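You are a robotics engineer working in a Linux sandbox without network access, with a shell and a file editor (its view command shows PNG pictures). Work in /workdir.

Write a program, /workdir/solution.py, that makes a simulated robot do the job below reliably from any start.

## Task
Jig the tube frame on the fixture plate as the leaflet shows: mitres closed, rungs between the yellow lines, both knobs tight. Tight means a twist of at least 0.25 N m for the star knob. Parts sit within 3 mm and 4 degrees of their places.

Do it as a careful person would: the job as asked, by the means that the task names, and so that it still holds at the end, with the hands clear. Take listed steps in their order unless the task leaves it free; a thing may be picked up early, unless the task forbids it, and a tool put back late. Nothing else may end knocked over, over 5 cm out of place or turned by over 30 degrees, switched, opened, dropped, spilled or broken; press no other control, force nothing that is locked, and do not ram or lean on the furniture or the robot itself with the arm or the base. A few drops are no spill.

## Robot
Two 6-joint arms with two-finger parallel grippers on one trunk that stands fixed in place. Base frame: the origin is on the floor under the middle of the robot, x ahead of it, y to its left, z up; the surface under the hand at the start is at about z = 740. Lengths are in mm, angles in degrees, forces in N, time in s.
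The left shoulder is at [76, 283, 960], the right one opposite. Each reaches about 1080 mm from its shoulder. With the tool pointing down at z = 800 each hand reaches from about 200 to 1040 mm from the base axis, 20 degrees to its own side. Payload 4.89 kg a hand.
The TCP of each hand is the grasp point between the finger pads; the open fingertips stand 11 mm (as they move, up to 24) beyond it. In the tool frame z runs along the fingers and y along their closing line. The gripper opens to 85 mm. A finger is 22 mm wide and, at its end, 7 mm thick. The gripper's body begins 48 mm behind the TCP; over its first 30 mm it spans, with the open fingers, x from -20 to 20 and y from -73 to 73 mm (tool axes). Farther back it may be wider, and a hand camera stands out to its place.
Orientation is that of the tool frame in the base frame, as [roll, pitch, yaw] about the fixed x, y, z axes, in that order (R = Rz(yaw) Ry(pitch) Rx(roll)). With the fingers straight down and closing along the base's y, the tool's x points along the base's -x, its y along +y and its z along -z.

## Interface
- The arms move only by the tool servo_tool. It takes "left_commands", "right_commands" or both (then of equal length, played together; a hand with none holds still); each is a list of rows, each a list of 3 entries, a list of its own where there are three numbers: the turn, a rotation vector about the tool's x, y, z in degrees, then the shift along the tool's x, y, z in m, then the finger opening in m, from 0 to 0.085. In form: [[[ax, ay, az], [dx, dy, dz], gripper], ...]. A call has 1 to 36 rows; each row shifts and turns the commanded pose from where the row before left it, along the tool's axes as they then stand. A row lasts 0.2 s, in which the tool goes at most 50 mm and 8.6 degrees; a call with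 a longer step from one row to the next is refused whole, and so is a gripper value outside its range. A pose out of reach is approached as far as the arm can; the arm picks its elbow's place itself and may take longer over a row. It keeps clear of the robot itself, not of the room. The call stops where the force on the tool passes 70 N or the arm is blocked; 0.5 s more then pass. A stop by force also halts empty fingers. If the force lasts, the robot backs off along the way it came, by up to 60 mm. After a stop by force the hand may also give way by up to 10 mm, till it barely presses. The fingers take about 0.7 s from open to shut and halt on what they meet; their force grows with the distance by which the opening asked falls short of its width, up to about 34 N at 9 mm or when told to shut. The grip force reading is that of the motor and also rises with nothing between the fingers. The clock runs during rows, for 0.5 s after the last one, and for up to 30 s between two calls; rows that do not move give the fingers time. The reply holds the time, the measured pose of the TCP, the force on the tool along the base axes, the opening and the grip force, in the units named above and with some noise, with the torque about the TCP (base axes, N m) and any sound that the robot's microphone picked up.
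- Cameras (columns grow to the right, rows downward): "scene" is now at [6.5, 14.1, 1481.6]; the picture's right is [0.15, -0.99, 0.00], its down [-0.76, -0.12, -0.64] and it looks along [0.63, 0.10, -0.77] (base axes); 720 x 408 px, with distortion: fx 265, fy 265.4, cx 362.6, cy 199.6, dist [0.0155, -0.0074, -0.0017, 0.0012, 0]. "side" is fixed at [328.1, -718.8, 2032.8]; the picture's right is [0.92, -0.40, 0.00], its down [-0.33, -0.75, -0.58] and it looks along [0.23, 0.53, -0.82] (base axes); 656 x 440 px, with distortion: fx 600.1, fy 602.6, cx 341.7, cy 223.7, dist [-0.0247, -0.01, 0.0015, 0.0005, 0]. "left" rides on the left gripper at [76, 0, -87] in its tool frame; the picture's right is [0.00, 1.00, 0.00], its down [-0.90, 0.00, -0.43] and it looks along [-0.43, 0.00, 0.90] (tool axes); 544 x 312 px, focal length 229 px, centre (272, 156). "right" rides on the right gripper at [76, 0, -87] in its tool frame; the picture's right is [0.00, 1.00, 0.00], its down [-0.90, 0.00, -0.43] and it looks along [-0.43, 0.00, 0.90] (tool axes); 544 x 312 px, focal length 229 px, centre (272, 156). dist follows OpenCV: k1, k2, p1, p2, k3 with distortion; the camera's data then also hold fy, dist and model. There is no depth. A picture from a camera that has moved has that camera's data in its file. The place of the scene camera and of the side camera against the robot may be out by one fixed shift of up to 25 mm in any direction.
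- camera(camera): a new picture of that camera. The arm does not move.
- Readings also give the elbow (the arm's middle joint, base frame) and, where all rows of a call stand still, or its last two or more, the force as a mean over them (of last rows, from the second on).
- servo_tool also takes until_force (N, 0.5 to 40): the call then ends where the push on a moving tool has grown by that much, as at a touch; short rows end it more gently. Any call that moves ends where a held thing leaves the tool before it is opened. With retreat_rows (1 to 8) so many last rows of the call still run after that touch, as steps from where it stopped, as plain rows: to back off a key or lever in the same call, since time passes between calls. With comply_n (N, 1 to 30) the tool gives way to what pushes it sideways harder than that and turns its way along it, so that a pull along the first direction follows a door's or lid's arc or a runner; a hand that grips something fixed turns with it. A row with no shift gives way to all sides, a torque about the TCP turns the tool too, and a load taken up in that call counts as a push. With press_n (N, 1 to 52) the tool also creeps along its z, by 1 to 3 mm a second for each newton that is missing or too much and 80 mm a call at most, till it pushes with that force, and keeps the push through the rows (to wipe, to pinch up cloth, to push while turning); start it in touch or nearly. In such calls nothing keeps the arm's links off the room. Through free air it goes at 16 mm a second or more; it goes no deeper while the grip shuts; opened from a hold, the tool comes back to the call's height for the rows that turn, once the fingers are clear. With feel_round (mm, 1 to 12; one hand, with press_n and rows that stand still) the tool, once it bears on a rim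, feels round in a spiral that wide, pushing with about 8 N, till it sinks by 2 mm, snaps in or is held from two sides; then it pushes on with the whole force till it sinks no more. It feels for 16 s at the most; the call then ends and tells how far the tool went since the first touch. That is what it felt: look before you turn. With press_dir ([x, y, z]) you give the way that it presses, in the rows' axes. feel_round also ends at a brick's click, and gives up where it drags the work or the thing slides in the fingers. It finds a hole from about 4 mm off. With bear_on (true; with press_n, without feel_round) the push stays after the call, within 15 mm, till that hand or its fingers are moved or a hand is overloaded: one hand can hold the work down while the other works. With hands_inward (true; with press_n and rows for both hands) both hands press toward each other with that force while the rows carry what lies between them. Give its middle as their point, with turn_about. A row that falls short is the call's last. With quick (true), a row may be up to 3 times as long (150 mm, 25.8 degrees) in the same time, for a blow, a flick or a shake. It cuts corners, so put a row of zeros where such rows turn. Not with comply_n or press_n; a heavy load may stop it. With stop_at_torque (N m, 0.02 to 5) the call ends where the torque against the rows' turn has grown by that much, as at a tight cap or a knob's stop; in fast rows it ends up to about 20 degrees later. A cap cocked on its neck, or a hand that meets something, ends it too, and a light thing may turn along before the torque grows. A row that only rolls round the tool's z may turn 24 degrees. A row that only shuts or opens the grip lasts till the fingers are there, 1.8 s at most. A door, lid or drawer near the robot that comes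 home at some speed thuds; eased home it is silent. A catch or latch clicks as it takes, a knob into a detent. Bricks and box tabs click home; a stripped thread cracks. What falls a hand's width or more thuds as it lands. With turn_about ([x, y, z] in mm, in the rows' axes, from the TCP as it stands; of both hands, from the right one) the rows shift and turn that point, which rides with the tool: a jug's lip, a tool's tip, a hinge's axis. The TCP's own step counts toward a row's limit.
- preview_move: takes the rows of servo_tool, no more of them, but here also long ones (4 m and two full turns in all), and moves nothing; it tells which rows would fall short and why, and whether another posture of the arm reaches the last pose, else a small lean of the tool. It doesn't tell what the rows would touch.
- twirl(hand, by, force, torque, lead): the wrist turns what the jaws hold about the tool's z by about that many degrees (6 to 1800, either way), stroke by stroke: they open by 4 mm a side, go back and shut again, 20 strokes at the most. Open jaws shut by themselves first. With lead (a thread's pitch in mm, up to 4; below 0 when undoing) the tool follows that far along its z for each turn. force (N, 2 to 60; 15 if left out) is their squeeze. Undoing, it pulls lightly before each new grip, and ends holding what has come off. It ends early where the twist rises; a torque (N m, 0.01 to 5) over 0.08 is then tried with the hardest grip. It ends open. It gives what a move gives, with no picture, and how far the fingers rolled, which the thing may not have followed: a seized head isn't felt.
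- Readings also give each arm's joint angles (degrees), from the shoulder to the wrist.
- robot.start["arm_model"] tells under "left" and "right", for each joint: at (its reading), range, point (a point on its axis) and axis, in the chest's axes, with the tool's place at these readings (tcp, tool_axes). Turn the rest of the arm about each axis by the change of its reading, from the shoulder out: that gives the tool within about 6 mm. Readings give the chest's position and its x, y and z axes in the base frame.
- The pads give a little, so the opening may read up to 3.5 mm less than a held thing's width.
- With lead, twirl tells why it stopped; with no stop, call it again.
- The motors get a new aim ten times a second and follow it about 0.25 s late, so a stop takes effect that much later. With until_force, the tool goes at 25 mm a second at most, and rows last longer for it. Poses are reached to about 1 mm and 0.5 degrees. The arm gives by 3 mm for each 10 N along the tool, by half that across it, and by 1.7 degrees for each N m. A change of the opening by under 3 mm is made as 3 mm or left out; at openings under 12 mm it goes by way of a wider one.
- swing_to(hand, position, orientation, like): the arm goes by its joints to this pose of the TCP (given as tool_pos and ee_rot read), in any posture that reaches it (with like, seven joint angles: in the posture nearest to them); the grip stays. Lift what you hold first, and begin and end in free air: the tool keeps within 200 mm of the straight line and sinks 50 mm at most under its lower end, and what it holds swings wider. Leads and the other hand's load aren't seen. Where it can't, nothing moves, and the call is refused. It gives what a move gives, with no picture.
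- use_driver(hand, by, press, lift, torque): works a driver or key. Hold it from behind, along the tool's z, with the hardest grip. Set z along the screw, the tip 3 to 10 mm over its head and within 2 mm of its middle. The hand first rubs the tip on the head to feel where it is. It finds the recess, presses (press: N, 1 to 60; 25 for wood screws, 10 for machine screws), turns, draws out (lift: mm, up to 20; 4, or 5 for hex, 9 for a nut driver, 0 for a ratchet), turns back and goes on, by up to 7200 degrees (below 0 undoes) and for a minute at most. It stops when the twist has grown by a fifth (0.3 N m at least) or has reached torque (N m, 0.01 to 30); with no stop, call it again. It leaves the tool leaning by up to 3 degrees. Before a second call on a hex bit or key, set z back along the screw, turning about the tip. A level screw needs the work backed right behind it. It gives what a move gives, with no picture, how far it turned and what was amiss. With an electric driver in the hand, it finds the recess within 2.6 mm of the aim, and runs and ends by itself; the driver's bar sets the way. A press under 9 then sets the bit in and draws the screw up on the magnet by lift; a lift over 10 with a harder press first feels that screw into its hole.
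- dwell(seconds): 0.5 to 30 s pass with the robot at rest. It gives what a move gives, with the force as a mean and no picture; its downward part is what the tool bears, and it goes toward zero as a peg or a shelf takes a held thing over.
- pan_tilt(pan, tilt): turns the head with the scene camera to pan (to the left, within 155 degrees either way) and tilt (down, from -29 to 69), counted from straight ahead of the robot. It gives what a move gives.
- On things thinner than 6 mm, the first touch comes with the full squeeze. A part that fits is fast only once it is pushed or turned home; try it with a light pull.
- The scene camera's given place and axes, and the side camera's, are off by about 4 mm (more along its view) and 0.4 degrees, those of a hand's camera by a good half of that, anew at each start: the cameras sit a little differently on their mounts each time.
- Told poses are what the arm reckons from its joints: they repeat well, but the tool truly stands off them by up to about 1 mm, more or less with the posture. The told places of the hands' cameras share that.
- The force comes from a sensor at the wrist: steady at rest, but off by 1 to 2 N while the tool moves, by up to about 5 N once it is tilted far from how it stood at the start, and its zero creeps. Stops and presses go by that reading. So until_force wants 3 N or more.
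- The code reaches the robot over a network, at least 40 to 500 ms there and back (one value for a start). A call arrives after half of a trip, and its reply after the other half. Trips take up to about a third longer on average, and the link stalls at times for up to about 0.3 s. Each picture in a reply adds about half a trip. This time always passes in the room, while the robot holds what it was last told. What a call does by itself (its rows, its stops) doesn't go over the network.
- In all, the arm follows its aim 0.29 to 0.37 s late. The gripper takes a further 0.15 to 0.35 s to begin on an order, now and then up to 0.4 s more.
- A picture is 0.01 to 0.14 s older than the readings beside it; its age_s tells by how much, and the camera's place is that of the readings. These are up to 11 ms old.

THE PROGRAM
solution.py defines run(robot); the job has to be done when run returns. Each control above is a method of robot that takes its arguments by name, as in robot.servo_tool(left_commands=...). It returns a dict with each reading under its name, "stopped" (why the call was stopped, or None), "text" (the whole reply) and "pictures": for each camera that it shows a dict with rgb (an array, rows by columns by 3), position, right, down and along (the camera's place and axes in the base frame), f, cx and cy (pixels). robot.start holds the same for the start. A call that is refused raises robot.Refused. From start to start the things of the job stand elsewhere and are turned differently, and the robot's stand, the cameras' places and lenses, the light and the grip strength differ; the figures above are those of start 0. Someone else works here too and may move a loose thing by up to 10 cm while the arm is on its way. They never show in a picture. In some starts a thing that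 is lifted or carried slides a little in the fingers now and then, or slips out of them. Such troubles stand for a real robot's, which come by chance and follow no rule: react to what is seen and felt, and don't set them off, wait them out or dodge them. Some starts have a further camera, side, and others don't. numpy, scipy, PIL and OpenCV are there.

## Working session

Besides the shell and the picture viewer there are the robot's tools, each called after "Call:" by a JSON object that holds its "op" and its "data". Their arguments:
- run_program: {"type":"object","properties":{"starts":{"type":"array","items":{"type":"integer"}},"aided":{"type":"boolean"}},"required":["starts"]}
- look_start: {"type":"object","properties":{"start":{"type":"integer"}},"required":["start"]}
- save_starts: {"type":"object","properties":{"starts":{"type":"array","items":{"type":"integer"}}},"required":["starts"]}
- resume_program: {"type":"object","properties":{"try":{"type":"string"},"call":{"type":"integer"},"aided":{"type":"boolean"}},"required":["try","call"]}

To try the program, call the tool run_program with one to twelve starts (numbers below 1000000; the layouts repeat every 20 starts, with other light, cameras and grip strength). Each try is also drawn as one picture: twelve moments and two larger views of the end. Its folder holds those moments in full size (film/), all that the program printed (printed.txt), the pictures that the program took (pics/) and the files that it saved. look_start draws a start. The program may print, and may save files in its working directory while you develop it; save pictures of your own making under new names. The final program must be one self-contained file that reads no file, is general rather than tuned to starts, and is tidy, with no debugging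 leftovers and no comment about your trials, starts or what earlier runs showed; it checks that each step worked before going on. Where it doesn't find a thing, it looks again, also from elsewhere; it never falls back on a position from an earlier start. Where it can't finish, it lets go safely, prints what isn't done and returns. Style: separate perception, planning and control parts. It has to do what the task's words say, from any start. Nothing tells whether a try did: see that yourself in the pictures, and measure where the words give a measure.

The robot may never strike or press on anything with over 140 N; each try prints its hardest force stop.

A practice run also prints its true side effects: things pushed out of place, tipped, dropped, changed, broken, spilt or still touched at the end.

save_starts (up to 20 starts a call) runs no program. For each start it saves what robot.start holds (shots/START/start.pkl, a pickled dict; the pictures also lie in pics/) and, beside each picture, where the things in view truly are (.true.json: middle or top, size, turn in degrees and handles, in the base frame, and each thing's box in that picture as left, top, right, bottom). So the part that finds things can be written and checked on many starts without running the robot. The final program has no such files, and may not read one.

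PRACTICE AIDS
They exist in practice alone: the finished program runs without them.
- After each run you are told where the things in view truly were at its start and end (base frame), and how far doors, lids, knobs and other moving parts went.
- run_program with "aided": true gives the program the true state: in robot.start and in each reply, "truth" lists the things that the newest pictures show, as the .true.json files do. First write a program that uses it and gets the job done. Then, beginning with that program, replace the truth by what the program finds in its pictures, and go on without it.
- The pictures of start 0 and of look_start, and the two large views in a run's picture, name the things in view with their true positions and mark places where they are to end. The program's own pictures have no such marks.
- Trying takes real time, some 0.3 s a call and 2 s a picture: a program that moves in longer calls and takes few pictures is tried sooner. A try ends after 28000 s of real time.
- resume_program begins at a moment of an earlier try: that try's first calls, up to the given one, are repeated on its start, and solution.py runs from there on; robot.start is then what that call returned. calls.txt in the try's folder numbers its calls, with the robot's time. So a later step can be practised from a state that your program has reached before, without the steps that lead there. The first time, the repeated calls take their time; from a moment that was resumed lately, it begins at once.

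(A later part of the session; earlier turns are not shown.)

View /workdir/pics/mont0.png

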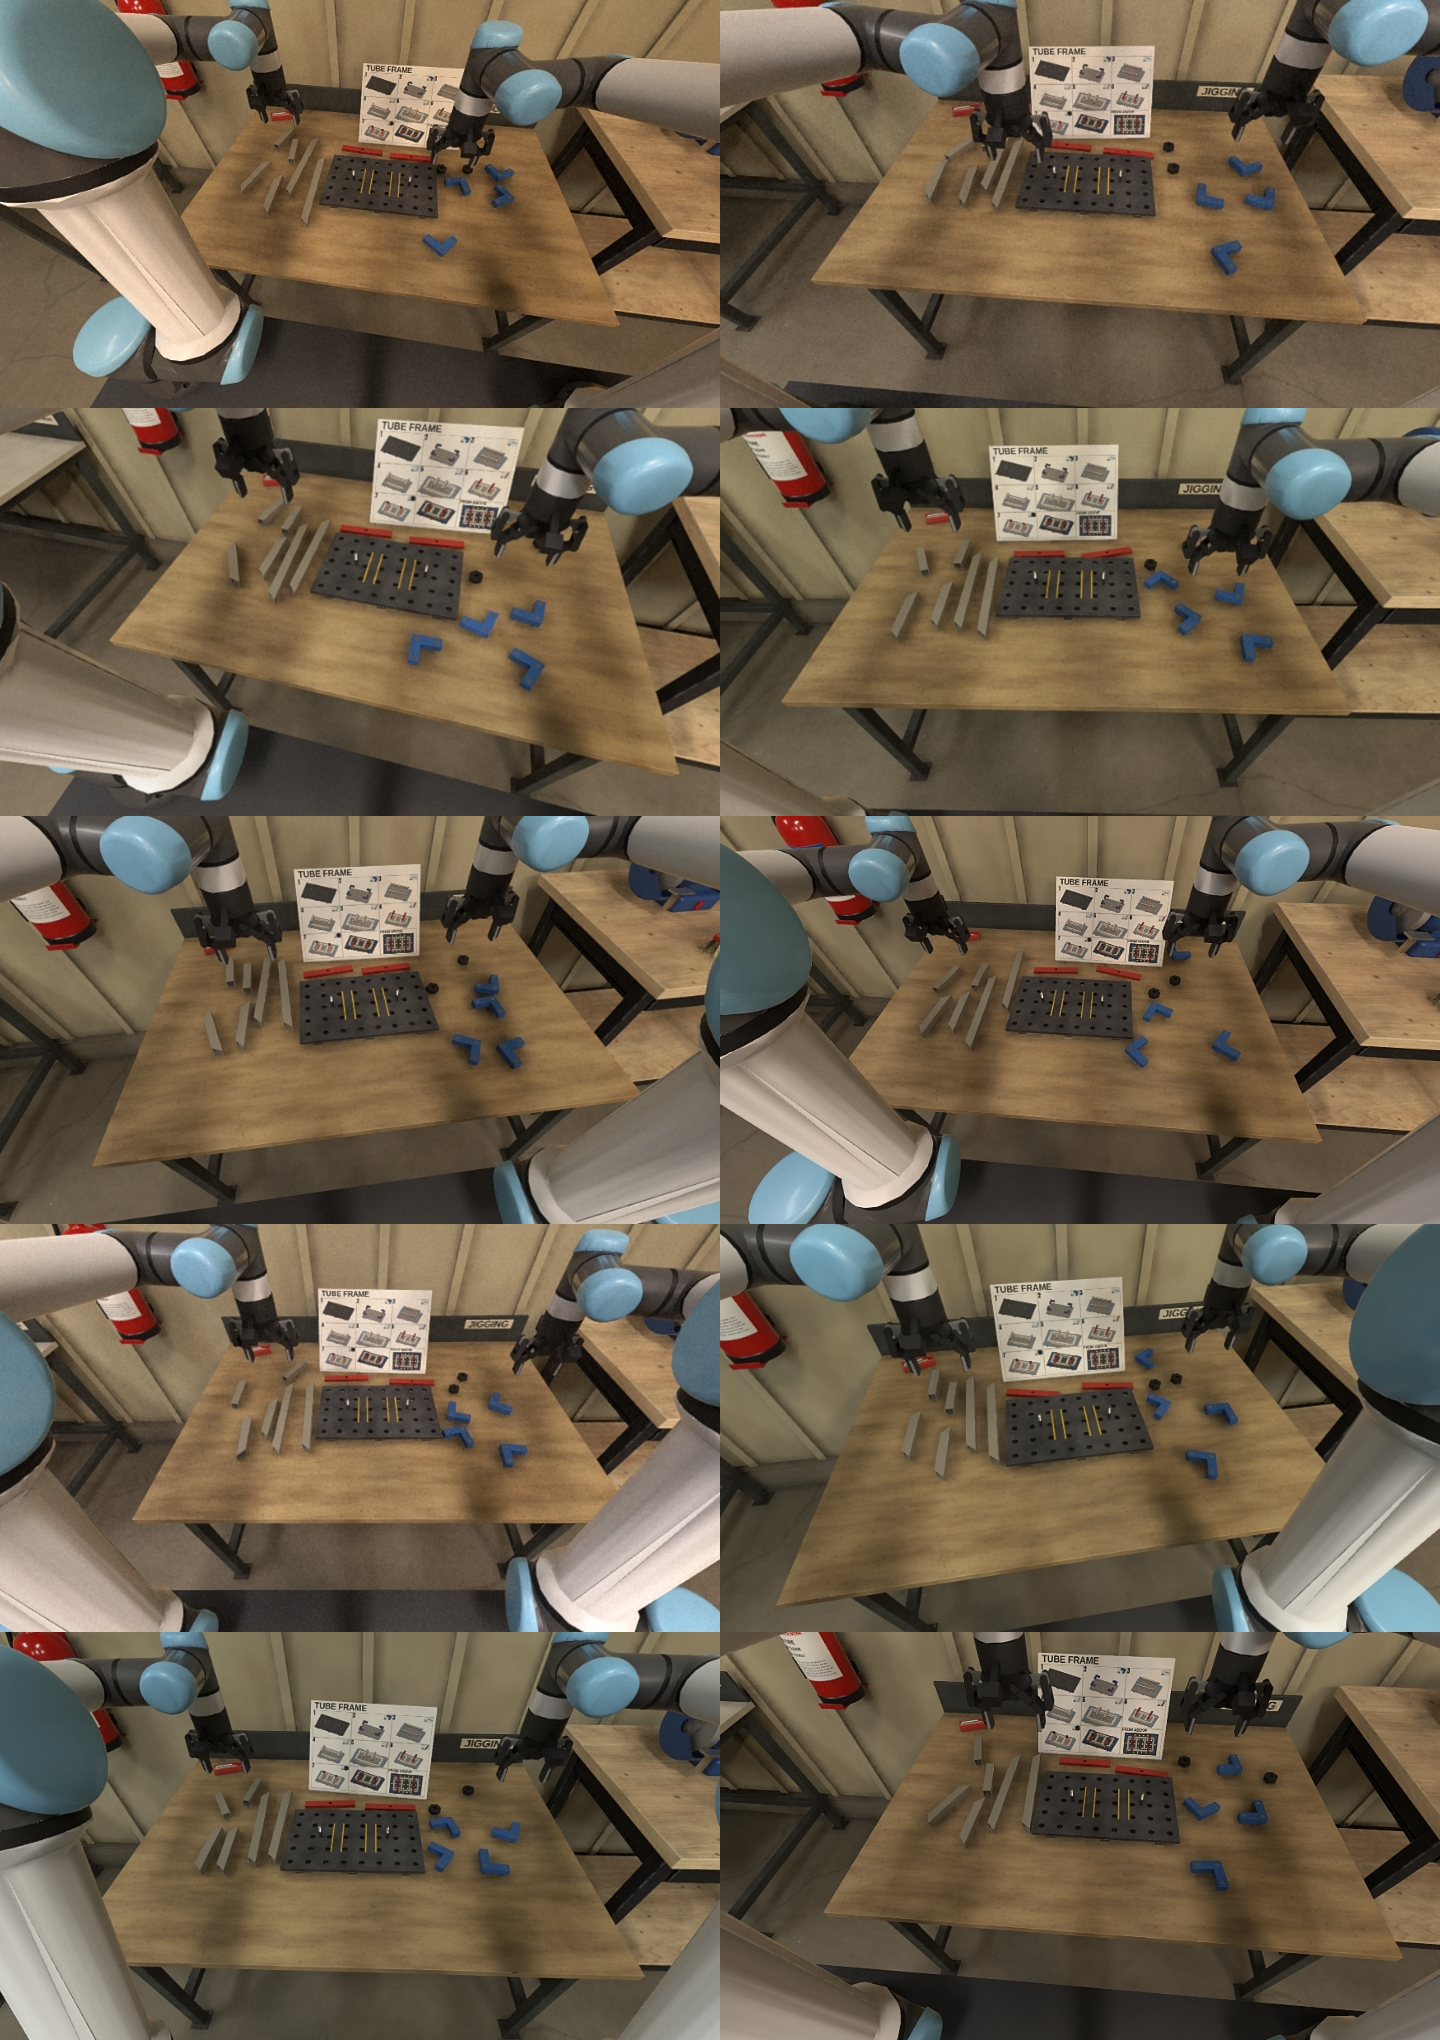

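View /workdir/pics/mont1.png

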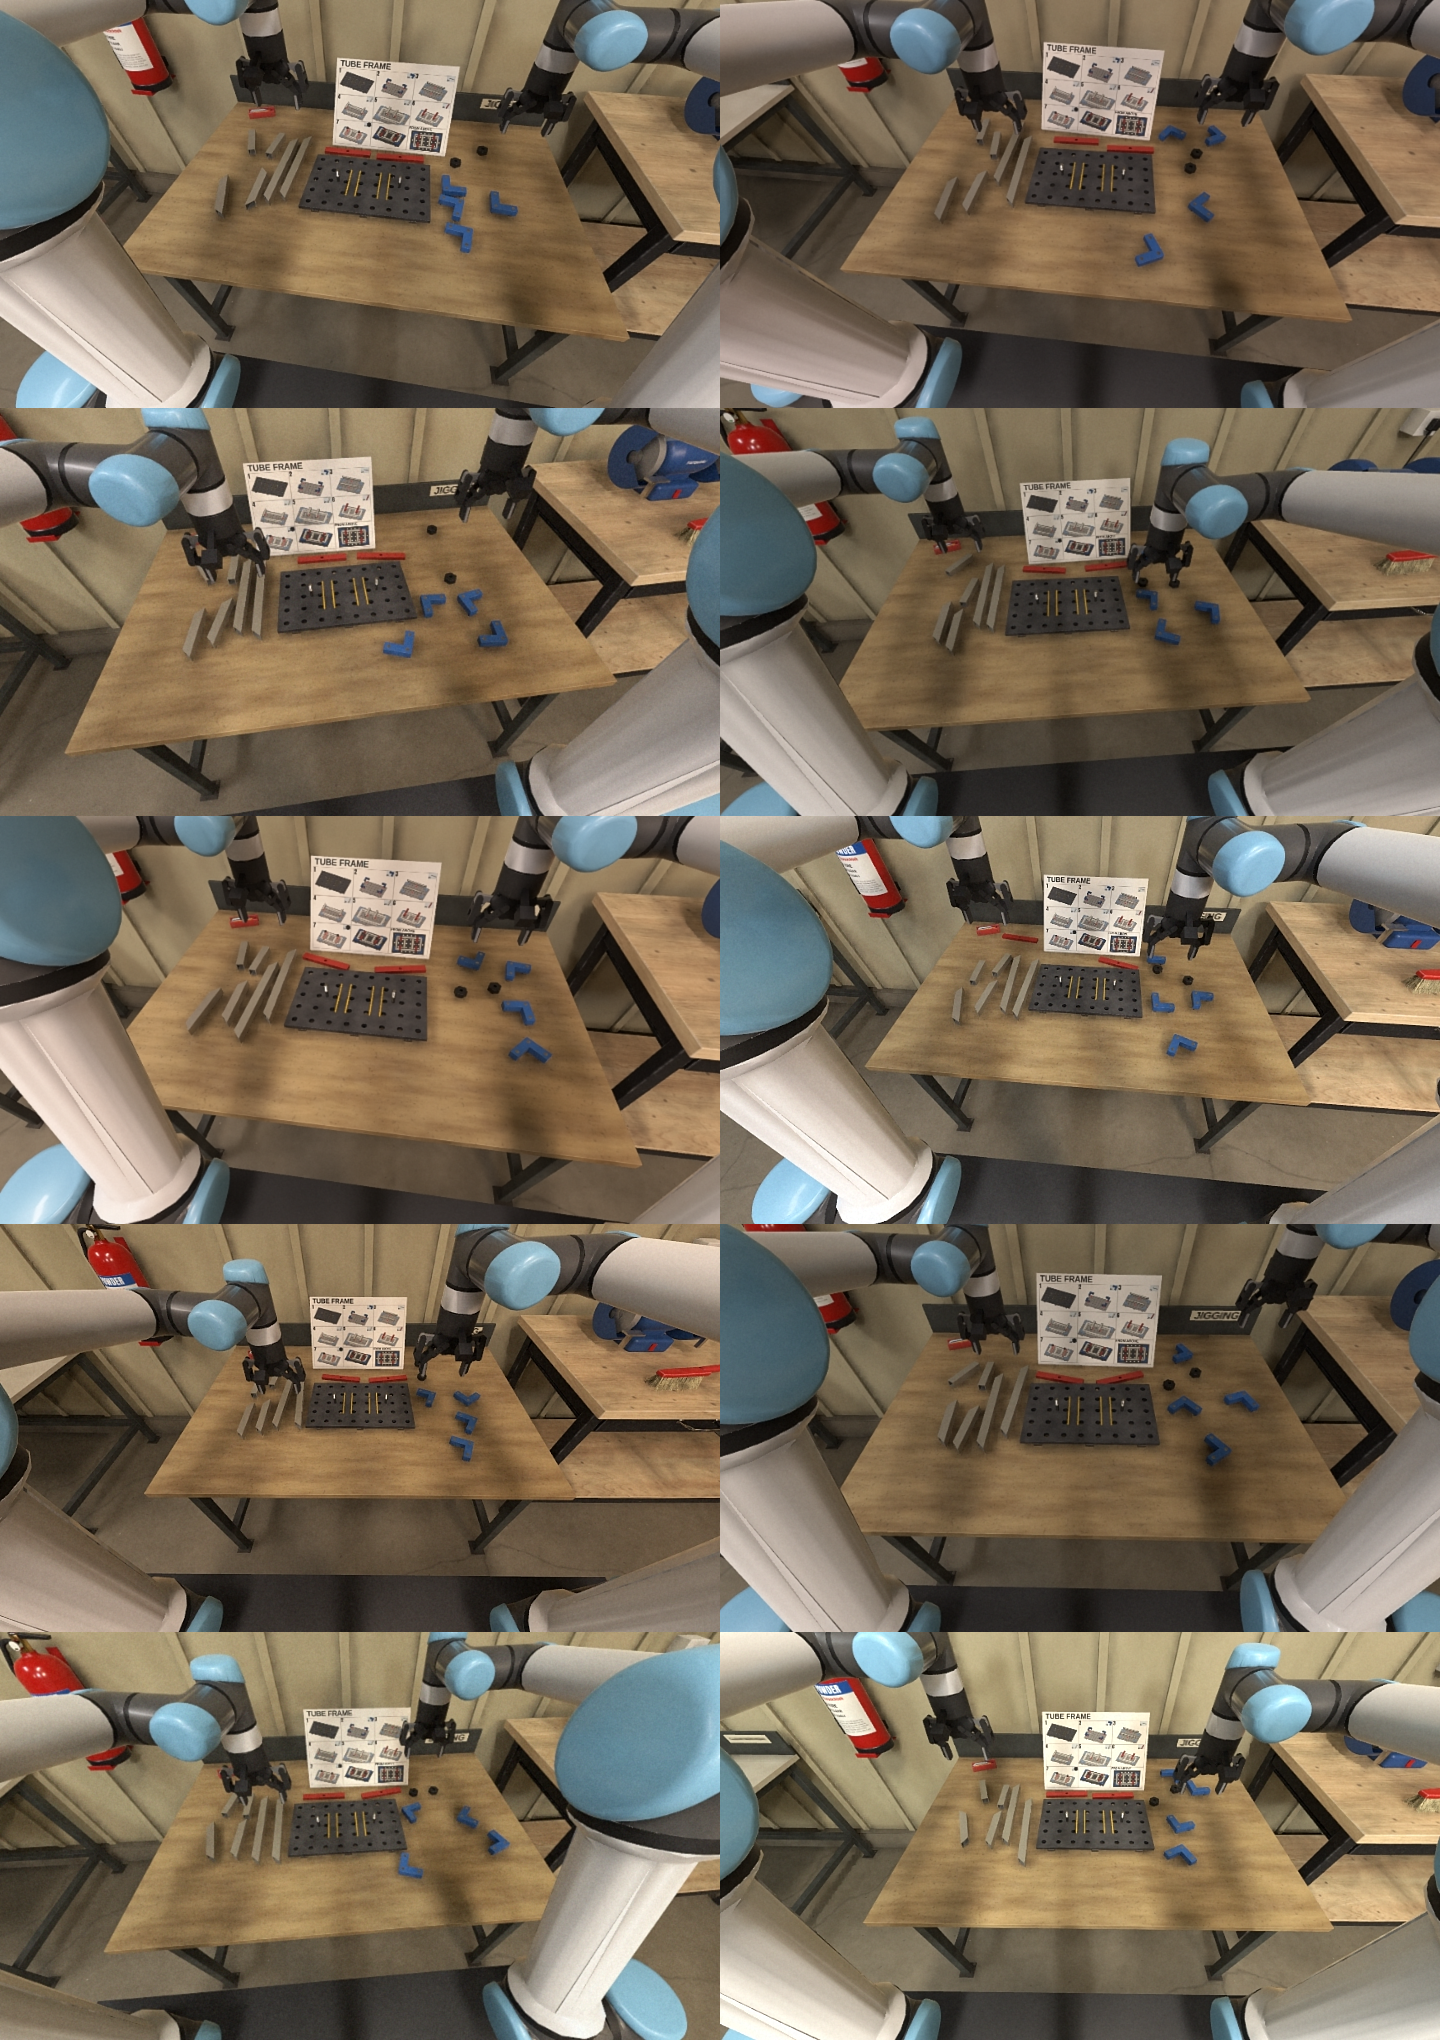

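```bash
cd /workdir; mkdir -p dev; cat > dev/base.py <<'E'
import numpy as np, cv2, pickle
from scipy.spatial.transform import Rotation as Rot
def down(yaw=0.0, pitch=0.0):
    return (Rot.from_euler('z',yaw,degrees=True)*Rot.from_euler('y',-pitch,degrees=True)).as_matrix()@np.diag([-1.,1,-1])
class Arm:
    def __init__(s,robot,name):
        s.r=robot; s.n=name; s.read(robot.start); s.g=0.085
    def read(s,rep):
        s.rep=rep
        s.p=np.array(rep[s.n+'_tool_pos'],float); s.R=Rot.from_euler('xyz',rep[s.n+'_ee_rot'],degrees=True).as_matrix()
    def rows(s,p,R,step=40,turn=8,g=None):
        g=s.g if g is None else g
        rv=Rot.from_matrix(s.R.T@R).as_rotvec(degrees=True)
        n=int(max(1,np.ceil(np.linalg.norm(p-s.p)/step),np.ceil(np.linalg.norm(rv)/turn)))
        out=[];Rc=s.R
        for i in range(n):
            out.append([list(map(float,rv/n)),list(map(float,Rc.T@(p-s.p)/n/1000)),g])
            Rc=Rc@Rot.from_rotvec(rv/n,degrees=True).as_matrix()
        return out
    def go(s,p,R=None,step=40,g=None,**kw):
        p=np.array(p,float); R=s.R if R is None else R
        if g is not None: s.g=g
        rows=s.rows(p,R,step)
        for i in range(0,len(rows),36):
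            rep=s.r.servo_tool(**{s.n+'_commands':rows[i:i+36]},**kw); s.read(rep)
            if rep['stopped']: print('stopped',rep['stopped']); break
        print(s.n,'go',p.round(1),'->',s.p,rep[s.n+'_ee_rot'],'pics',list(rep.get('pictures',{})), 't',rep['clock'])
        return rep
    def camat(s,c,R):
        return s.go(np.array(c)-R@np.array([76,0,-87.]),R)
    def pic(s):
        return s.r.camera(camera=s.n)
E
cat dev/base.py > solution.py; cat >> solution.py <<'E'
def run(robot):
    L=Arm(robot,'left'); R=Arm(robot,'right')
    L.go([550,400,1050],down())
    Rl=down(0,38)
    n=np.array([-0.89,0,0.45]); up=np.array([0.45,0,0.89]); c0=np.array([985,-66,873.])
    rep=R.camat(c0+n*330+[0,0,30],Rl); print(rep['text']); print(R.pic()['text'])
    for v in (75,-15,-85):
        for u in (135,0,-135):
            R.camat(c0+n*175+up*v+[0,u,0],Rl if v>-50 else down(0,28)); R.pic()
    R.camat([560,-50,1080],down(0,0)); R.pic()
    R.camat([700,-50,1050],down(0,-25)); R.pic()
    R.camat([620,-150,950],down(0,0)); R.pic()
    R.camat([640,-259,900],down(0,0)); R.pic()
    R.camat([770,-320,900],down(0,0)); R.pic()
    R.camat([780,-151,900],down(0,0)); R.pic()
    L.camat([560,400,940],down(0,0)); L.pic()
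    L.camat([700,400,940],down(0,0)); L.pic()
E
```

```text
(no output)
```

Call:
{"op": "run_program", "data": {"starts": [18], "aided": true}}

```text
start 18: the program ran to its end; ended at 42 s after 37 calls; force stops 0; side effects: none; picture: runs/003_start18/film.png
truly, at the start (base frame, mm): corner stop middle [480.0, -199.0, 756.0], turned 72.0 degrees; corner stop middle [552.0, -498.0, 756.0], turned -156.0 degrees; corner stop middle [715.0, -259.0, 756.0], turned 19.0 degrees; corner stop middle [677.0, -461.0, 756.0], turned 50.0 degrees; long mitred tube middle [688.0, 247.0, 752.0], turned 4.0 degrees; short mitred tube middle [640.0, 377.0, 752.0], turned 0.0 degrees; square-cut rung middle [812.0, 376.0, 752.0], turned 1.0 degrees; red clamp bar middle [853.0, 86.0, 746.0], turned -91.0 degrees; long mitred tube middle [691.0, 311.0, 752.0], turned 3.0 degrees; short mitred tube middle [635.0, 470.0, 752.0], turned 15.0 degrees; square-cut rung middle [826.0, 446.0, 752.0], turned -10.0 degrees; red clamp bar middle [855.0, -151.0, 746.0], turned 100.0 degrees; star knob middle [835.0, -281.0, 753.0], turned -84.0 degrees; star knob middle [840.0, -365.0, 753.0], turned -160.0 degrees; tube frame leaflet middle [1007.0, -66.0, 873.0], turned -92.0 degrees
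truly, at the end (base frame, mm): corner stop middle [480.0, -199.0, 756.0], turned 72.0 degrees; corner stop middle [552.0, -498.0, 756.0], turned -156.0 degrees; corner stop middle [715.0, -259.0, 756.0], turned 19.0 degrees; corner stop middle [677.0, -461.0, 756.0], turned 50.0 degrees; long mitred tube middle [688.0, 247.0, 752.0], turned 4.0 degrees; short mitred tube middle [640.0, 377.0, 752.0], turned 0.0 degrees; square-cut rung middle [812.0, 376.0, 752.0], turned 1.0 degrees; red clamp bar middle [853.0, 86.0, 746.0], turned -91.0 degrees; long mitred tube middle [691.0, 311.0, 752.0], turned 3.0 degrees; short mitred tube middle [635.0, 470.0, 752.0], turned 15.0 degrees; square-cut rung middle [826.0, 446.0, 752.0], turned -10.0 degrees; red clamp bar middle [855.0, -151.0, 746.0], turned 100.0 degrees; star knob middle [835.0, -281.0, 753.0], turned -84.0 degrees; star knob middle [840.0, -365.0, 753.0], turned -160.0 degrees; tube frame leaflet middle [1007.0, -66.0, 873.0], turned -92.0 degrees; hex key set middle [1040.0, 500.0, 754.0], turned -70.0 degrees
eft go [ 550.  400. 1050.] -> [ 549.6  400.2 1050. ] [-179.8, 0.0, -180.0] pics [] t 2.0
right go [ 804.8  -66.  1029.7] -> [ 804.   -66.2 1030.1] [180.0, 37.7, 179.8] pics [] t 4.0
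clock: 4.0
left_tool_pos: [549.7, 400.5, 1049.9]
left_ee_rot: [180.0, 0.0, -180.0]
left_force: [0.1, -0.4, -0.2]
left_wrist_torque: [0.06, 0.0, 0.0]
left_width: 85.3
left_finger_force: 0.1
left_joint angles: [-13.6, -1.3, 0.0, 105.0, 103.8, 90.0, -13.6]
left_elbow: [52.0, 411.1, 1385.0]
right_tool_pos: [804.0, -66.2, 1030.1]
right_ee_rot: [180.0, 37.7, 179.8]
right_force: [1.1, -0.8, 0.8]
right_wrist_torque: [0.13, 0.17, 0.04]
right_width: 85.3
right_finger_force: 0.1
right_joint angles: [19.6, 33.9, 0.0, 78.6, 148.5, 101.9, 15.9]
right_elbow: [280.9, -333.8, 1313.1]
right joints allow a turn about the tool's z of: [160.0, -190.0]
chest position: [-0.0, 0.2, 960.0]
chest axes: [[1.0, 0.0001, 0.0], [-0.0001, 1.0, -0.0001], [0.0, 0.0001, 1.0]]
head pan, tilt: [-5.0, 48.7]
taken
right go [976.5  69.  996.7] -> [961.5  57.8 999. ] [179.7, 38.2, 180.0] pics [] t 6.2
right go [976.5 -66.  996.7] -> [976.7 -65.6 997.9] [-179.7, 38.4, -179.7] pics [] t 9.0
right go [ 976.5 -201.   996.7] -> [ 976.4 -200.4  996.9] [-179.8, 37.9, -179.7] pics [] t 10.8
right go [936.   69.  916.6] -> [936.5  69.5 917.2] [179.9, 37.7, 179.5] pics [] t 13.5
right go [936.  -66.  916.6] -> [936.2 -66.3 916.7] [179.5, 38.1, 179.9] pics [] t 15.3
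right go [ 936.  -201.   916.6] -> [ 936.8 -201.5  916.7] [-179.8, 38.1, -179.7] pics [] t 17.1
right go [898.9  69.  835. ] -> [899.4  67.5 835.2] [-180.0, 28.2, 179.8] pics [] t 20.7
right go [898.9 -66.  835. ] -> [899.3 -64.8 835.2] [-180.0, 27.7, 179.8] pics [] t 23.4
right go [ 898.9 -201.   835. ] -> [ 898.9 -201.4  835.2] [-180.0, 27.8, -179.7] pics [] t 25.2
right go [636. -50. 993.] -> [635.6 -49.4 991.7] [-179.8, 0.5, 179.9] pics [] t 28.0
right go [732.1 -50.  939. ] -> [732.2 -49.4 938. ] [-180.0, -25.2, -180.0] pics [] t 29.9
right go [ 696. -150.  863.] -> [ 695.8 -149.8  863.5] [179.7, -0.3, -179.9] pics [] t 31.7
right go [ 716. -259.  813.] -> [ 716.2 -259.6  813.8] [-180.0, 0.2, -179.9] pics [] t 33.5
right go [ 846. -320.  813.] -> [ 845.8 -320.6  812.9] [-179.9, 0.0, -179.9] pics [] t 35.3
right go [ 856. -151.  813.] -> [ 856.9 -151.2  812.6] [-179.6, 0.0, 179.6] pics [] t 37.4
left go [636. 400. 853.] -> [636.2 400.5 853.1] [180.0, -0.1, -180.0] pics [] t 39.6
left go [776. 400. 853.] -> [776.6 400.2 853.2] [180.0, -0.1, -180.0] pics [] t 41.4
```

```bash
cd /workdir; ls runs/003_start18 runs/003_start18/pics; head -5 runs/003_start18/calls.txt | cut -c1-300; cat > dev/mont.py <<'E'
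import sys
from PIL import Image
def mont(files,out,cols=2,scale=1.0):
    ims=[Image.open(f).convert('RGB') if isinstance(f,str) else Image.fromarray(f) for f in files]
    w=max(i.width for i in ims);h=max(i.height for i in ims)
    w=int(w*scale);h=int(h*scale)
    M=Image.new('RGB',(w*cols,h*((len(ims)+cols-1)//cols)))
    for k,i in enumerate(ims): M.paste(i.resize((int(i.width*scale),int(i.height*scale)),Image.LANCZOS),((k%cols)*w,(k//cols)*h))
    M.save(out)
if __name__=='__main__': mont(sys.argv[4:],sys.argv[1],int(sys.argv[2]),float(sys.argv[3]))
E
F=($(ls runs/003_start18/pics/*right.png | grep -v 000_)); python3 dev/mont.py pics/a.png 1 2 ${F[0]}; python3 dev/mont.py pics/b.png 3 1 ${F[@]:1:9}
```

```text
runs/003_start18:
calls.txt
film
film.png
pics
printed.txt
solution.py

runs/003_start18/pics:
000_left.json
000_left.png
000_right.json
000_right.png
000_scene.json
000_scene.png
000_side.json
000_side.png
003_right.json
003_right.png
006_right.json
006_right.png
008_right.json
008_right.png
010_right.json
010_right.png
013_right.json
013_right.png
015_right.json
015_right.png
017_right.json
017_right.png
020_right.json
020_right.png
022_right.json
022_right.png
024_right.json
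024_right.png
027_right.json
027_right.png
029_right.json
029_right.png
031_right.json
031_right.png
034_right.json
034_right.png
036_right.json
036_right.png
038_right.json
038_right.png
041_left.json
041_left.png
043_left.json
043_left.png
1 2.0 s servo_tool
2 4.0 s servo_tool
3 4.1 s camera
4 6.2 s servo_tool
5 6.4 s camera
```

View /workdir/pics/b.png

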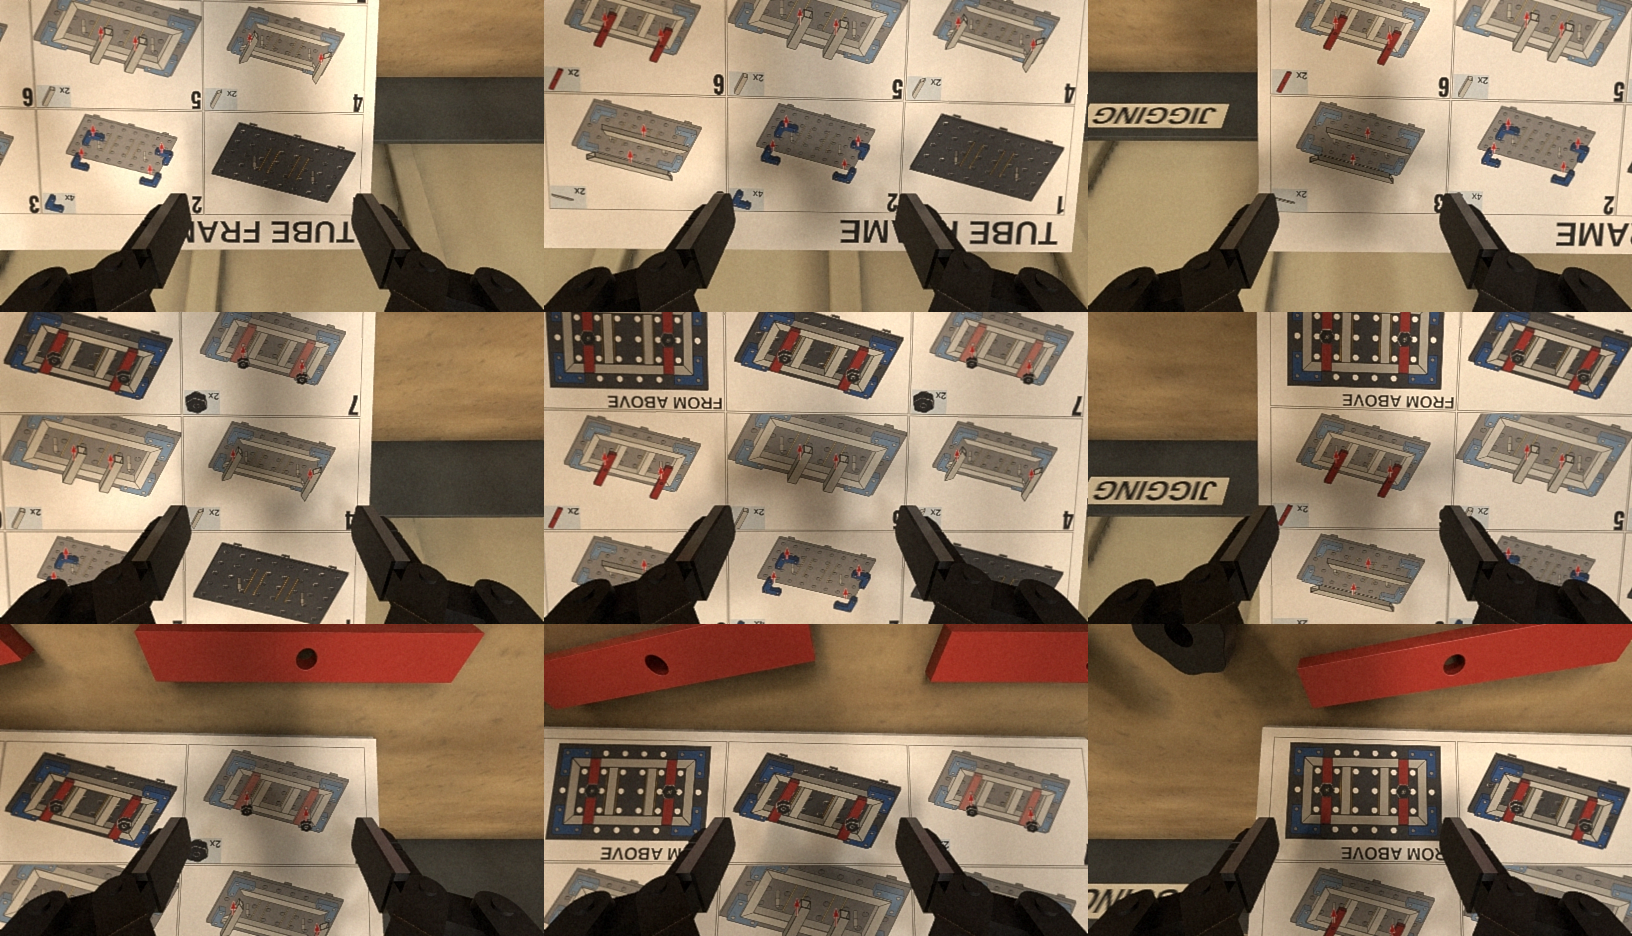

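```bash
cd /workdir; python3 -c "
from PIL import Image
P='runs/003_start18/pics/'
a=Image.open(P+'024_right.png').crop((185,105,365,225)).rotate(180).resize((900,600),Image.LANCZOS)
b=Image.open(P+'008_right.png').crop((185,95,355,205)).rotate(180).resize((850,550),Image.LANCZOS)
c=Image.open(P+'008_right.png').crop((0,90,180,205)).rotate(180).resize((900,575),Image.LANCZOS)
d=Image.open(P+'022_right.png').crop((180,115,370,235)).rotate(180).resize((900,570),Image.LANCZOS)
M=Image.new('RGB',(1800,1200));M.paste(a,(0,0));M.paste(b,(900,0));M.paste(c,(0,600));M.paste(d,(900,600));M.save('pics/a.png')
"; P=runs/003_start18/pics; python3 dev/mont.py pics/b.png 2 1.5 $P/027_right.png $P/029_right.png $P/031_right.png $P/034_right.png $P/036_right.png $P/038_right.png $P/041_left.png $P/043_left.png
```

```text
(no output)
```

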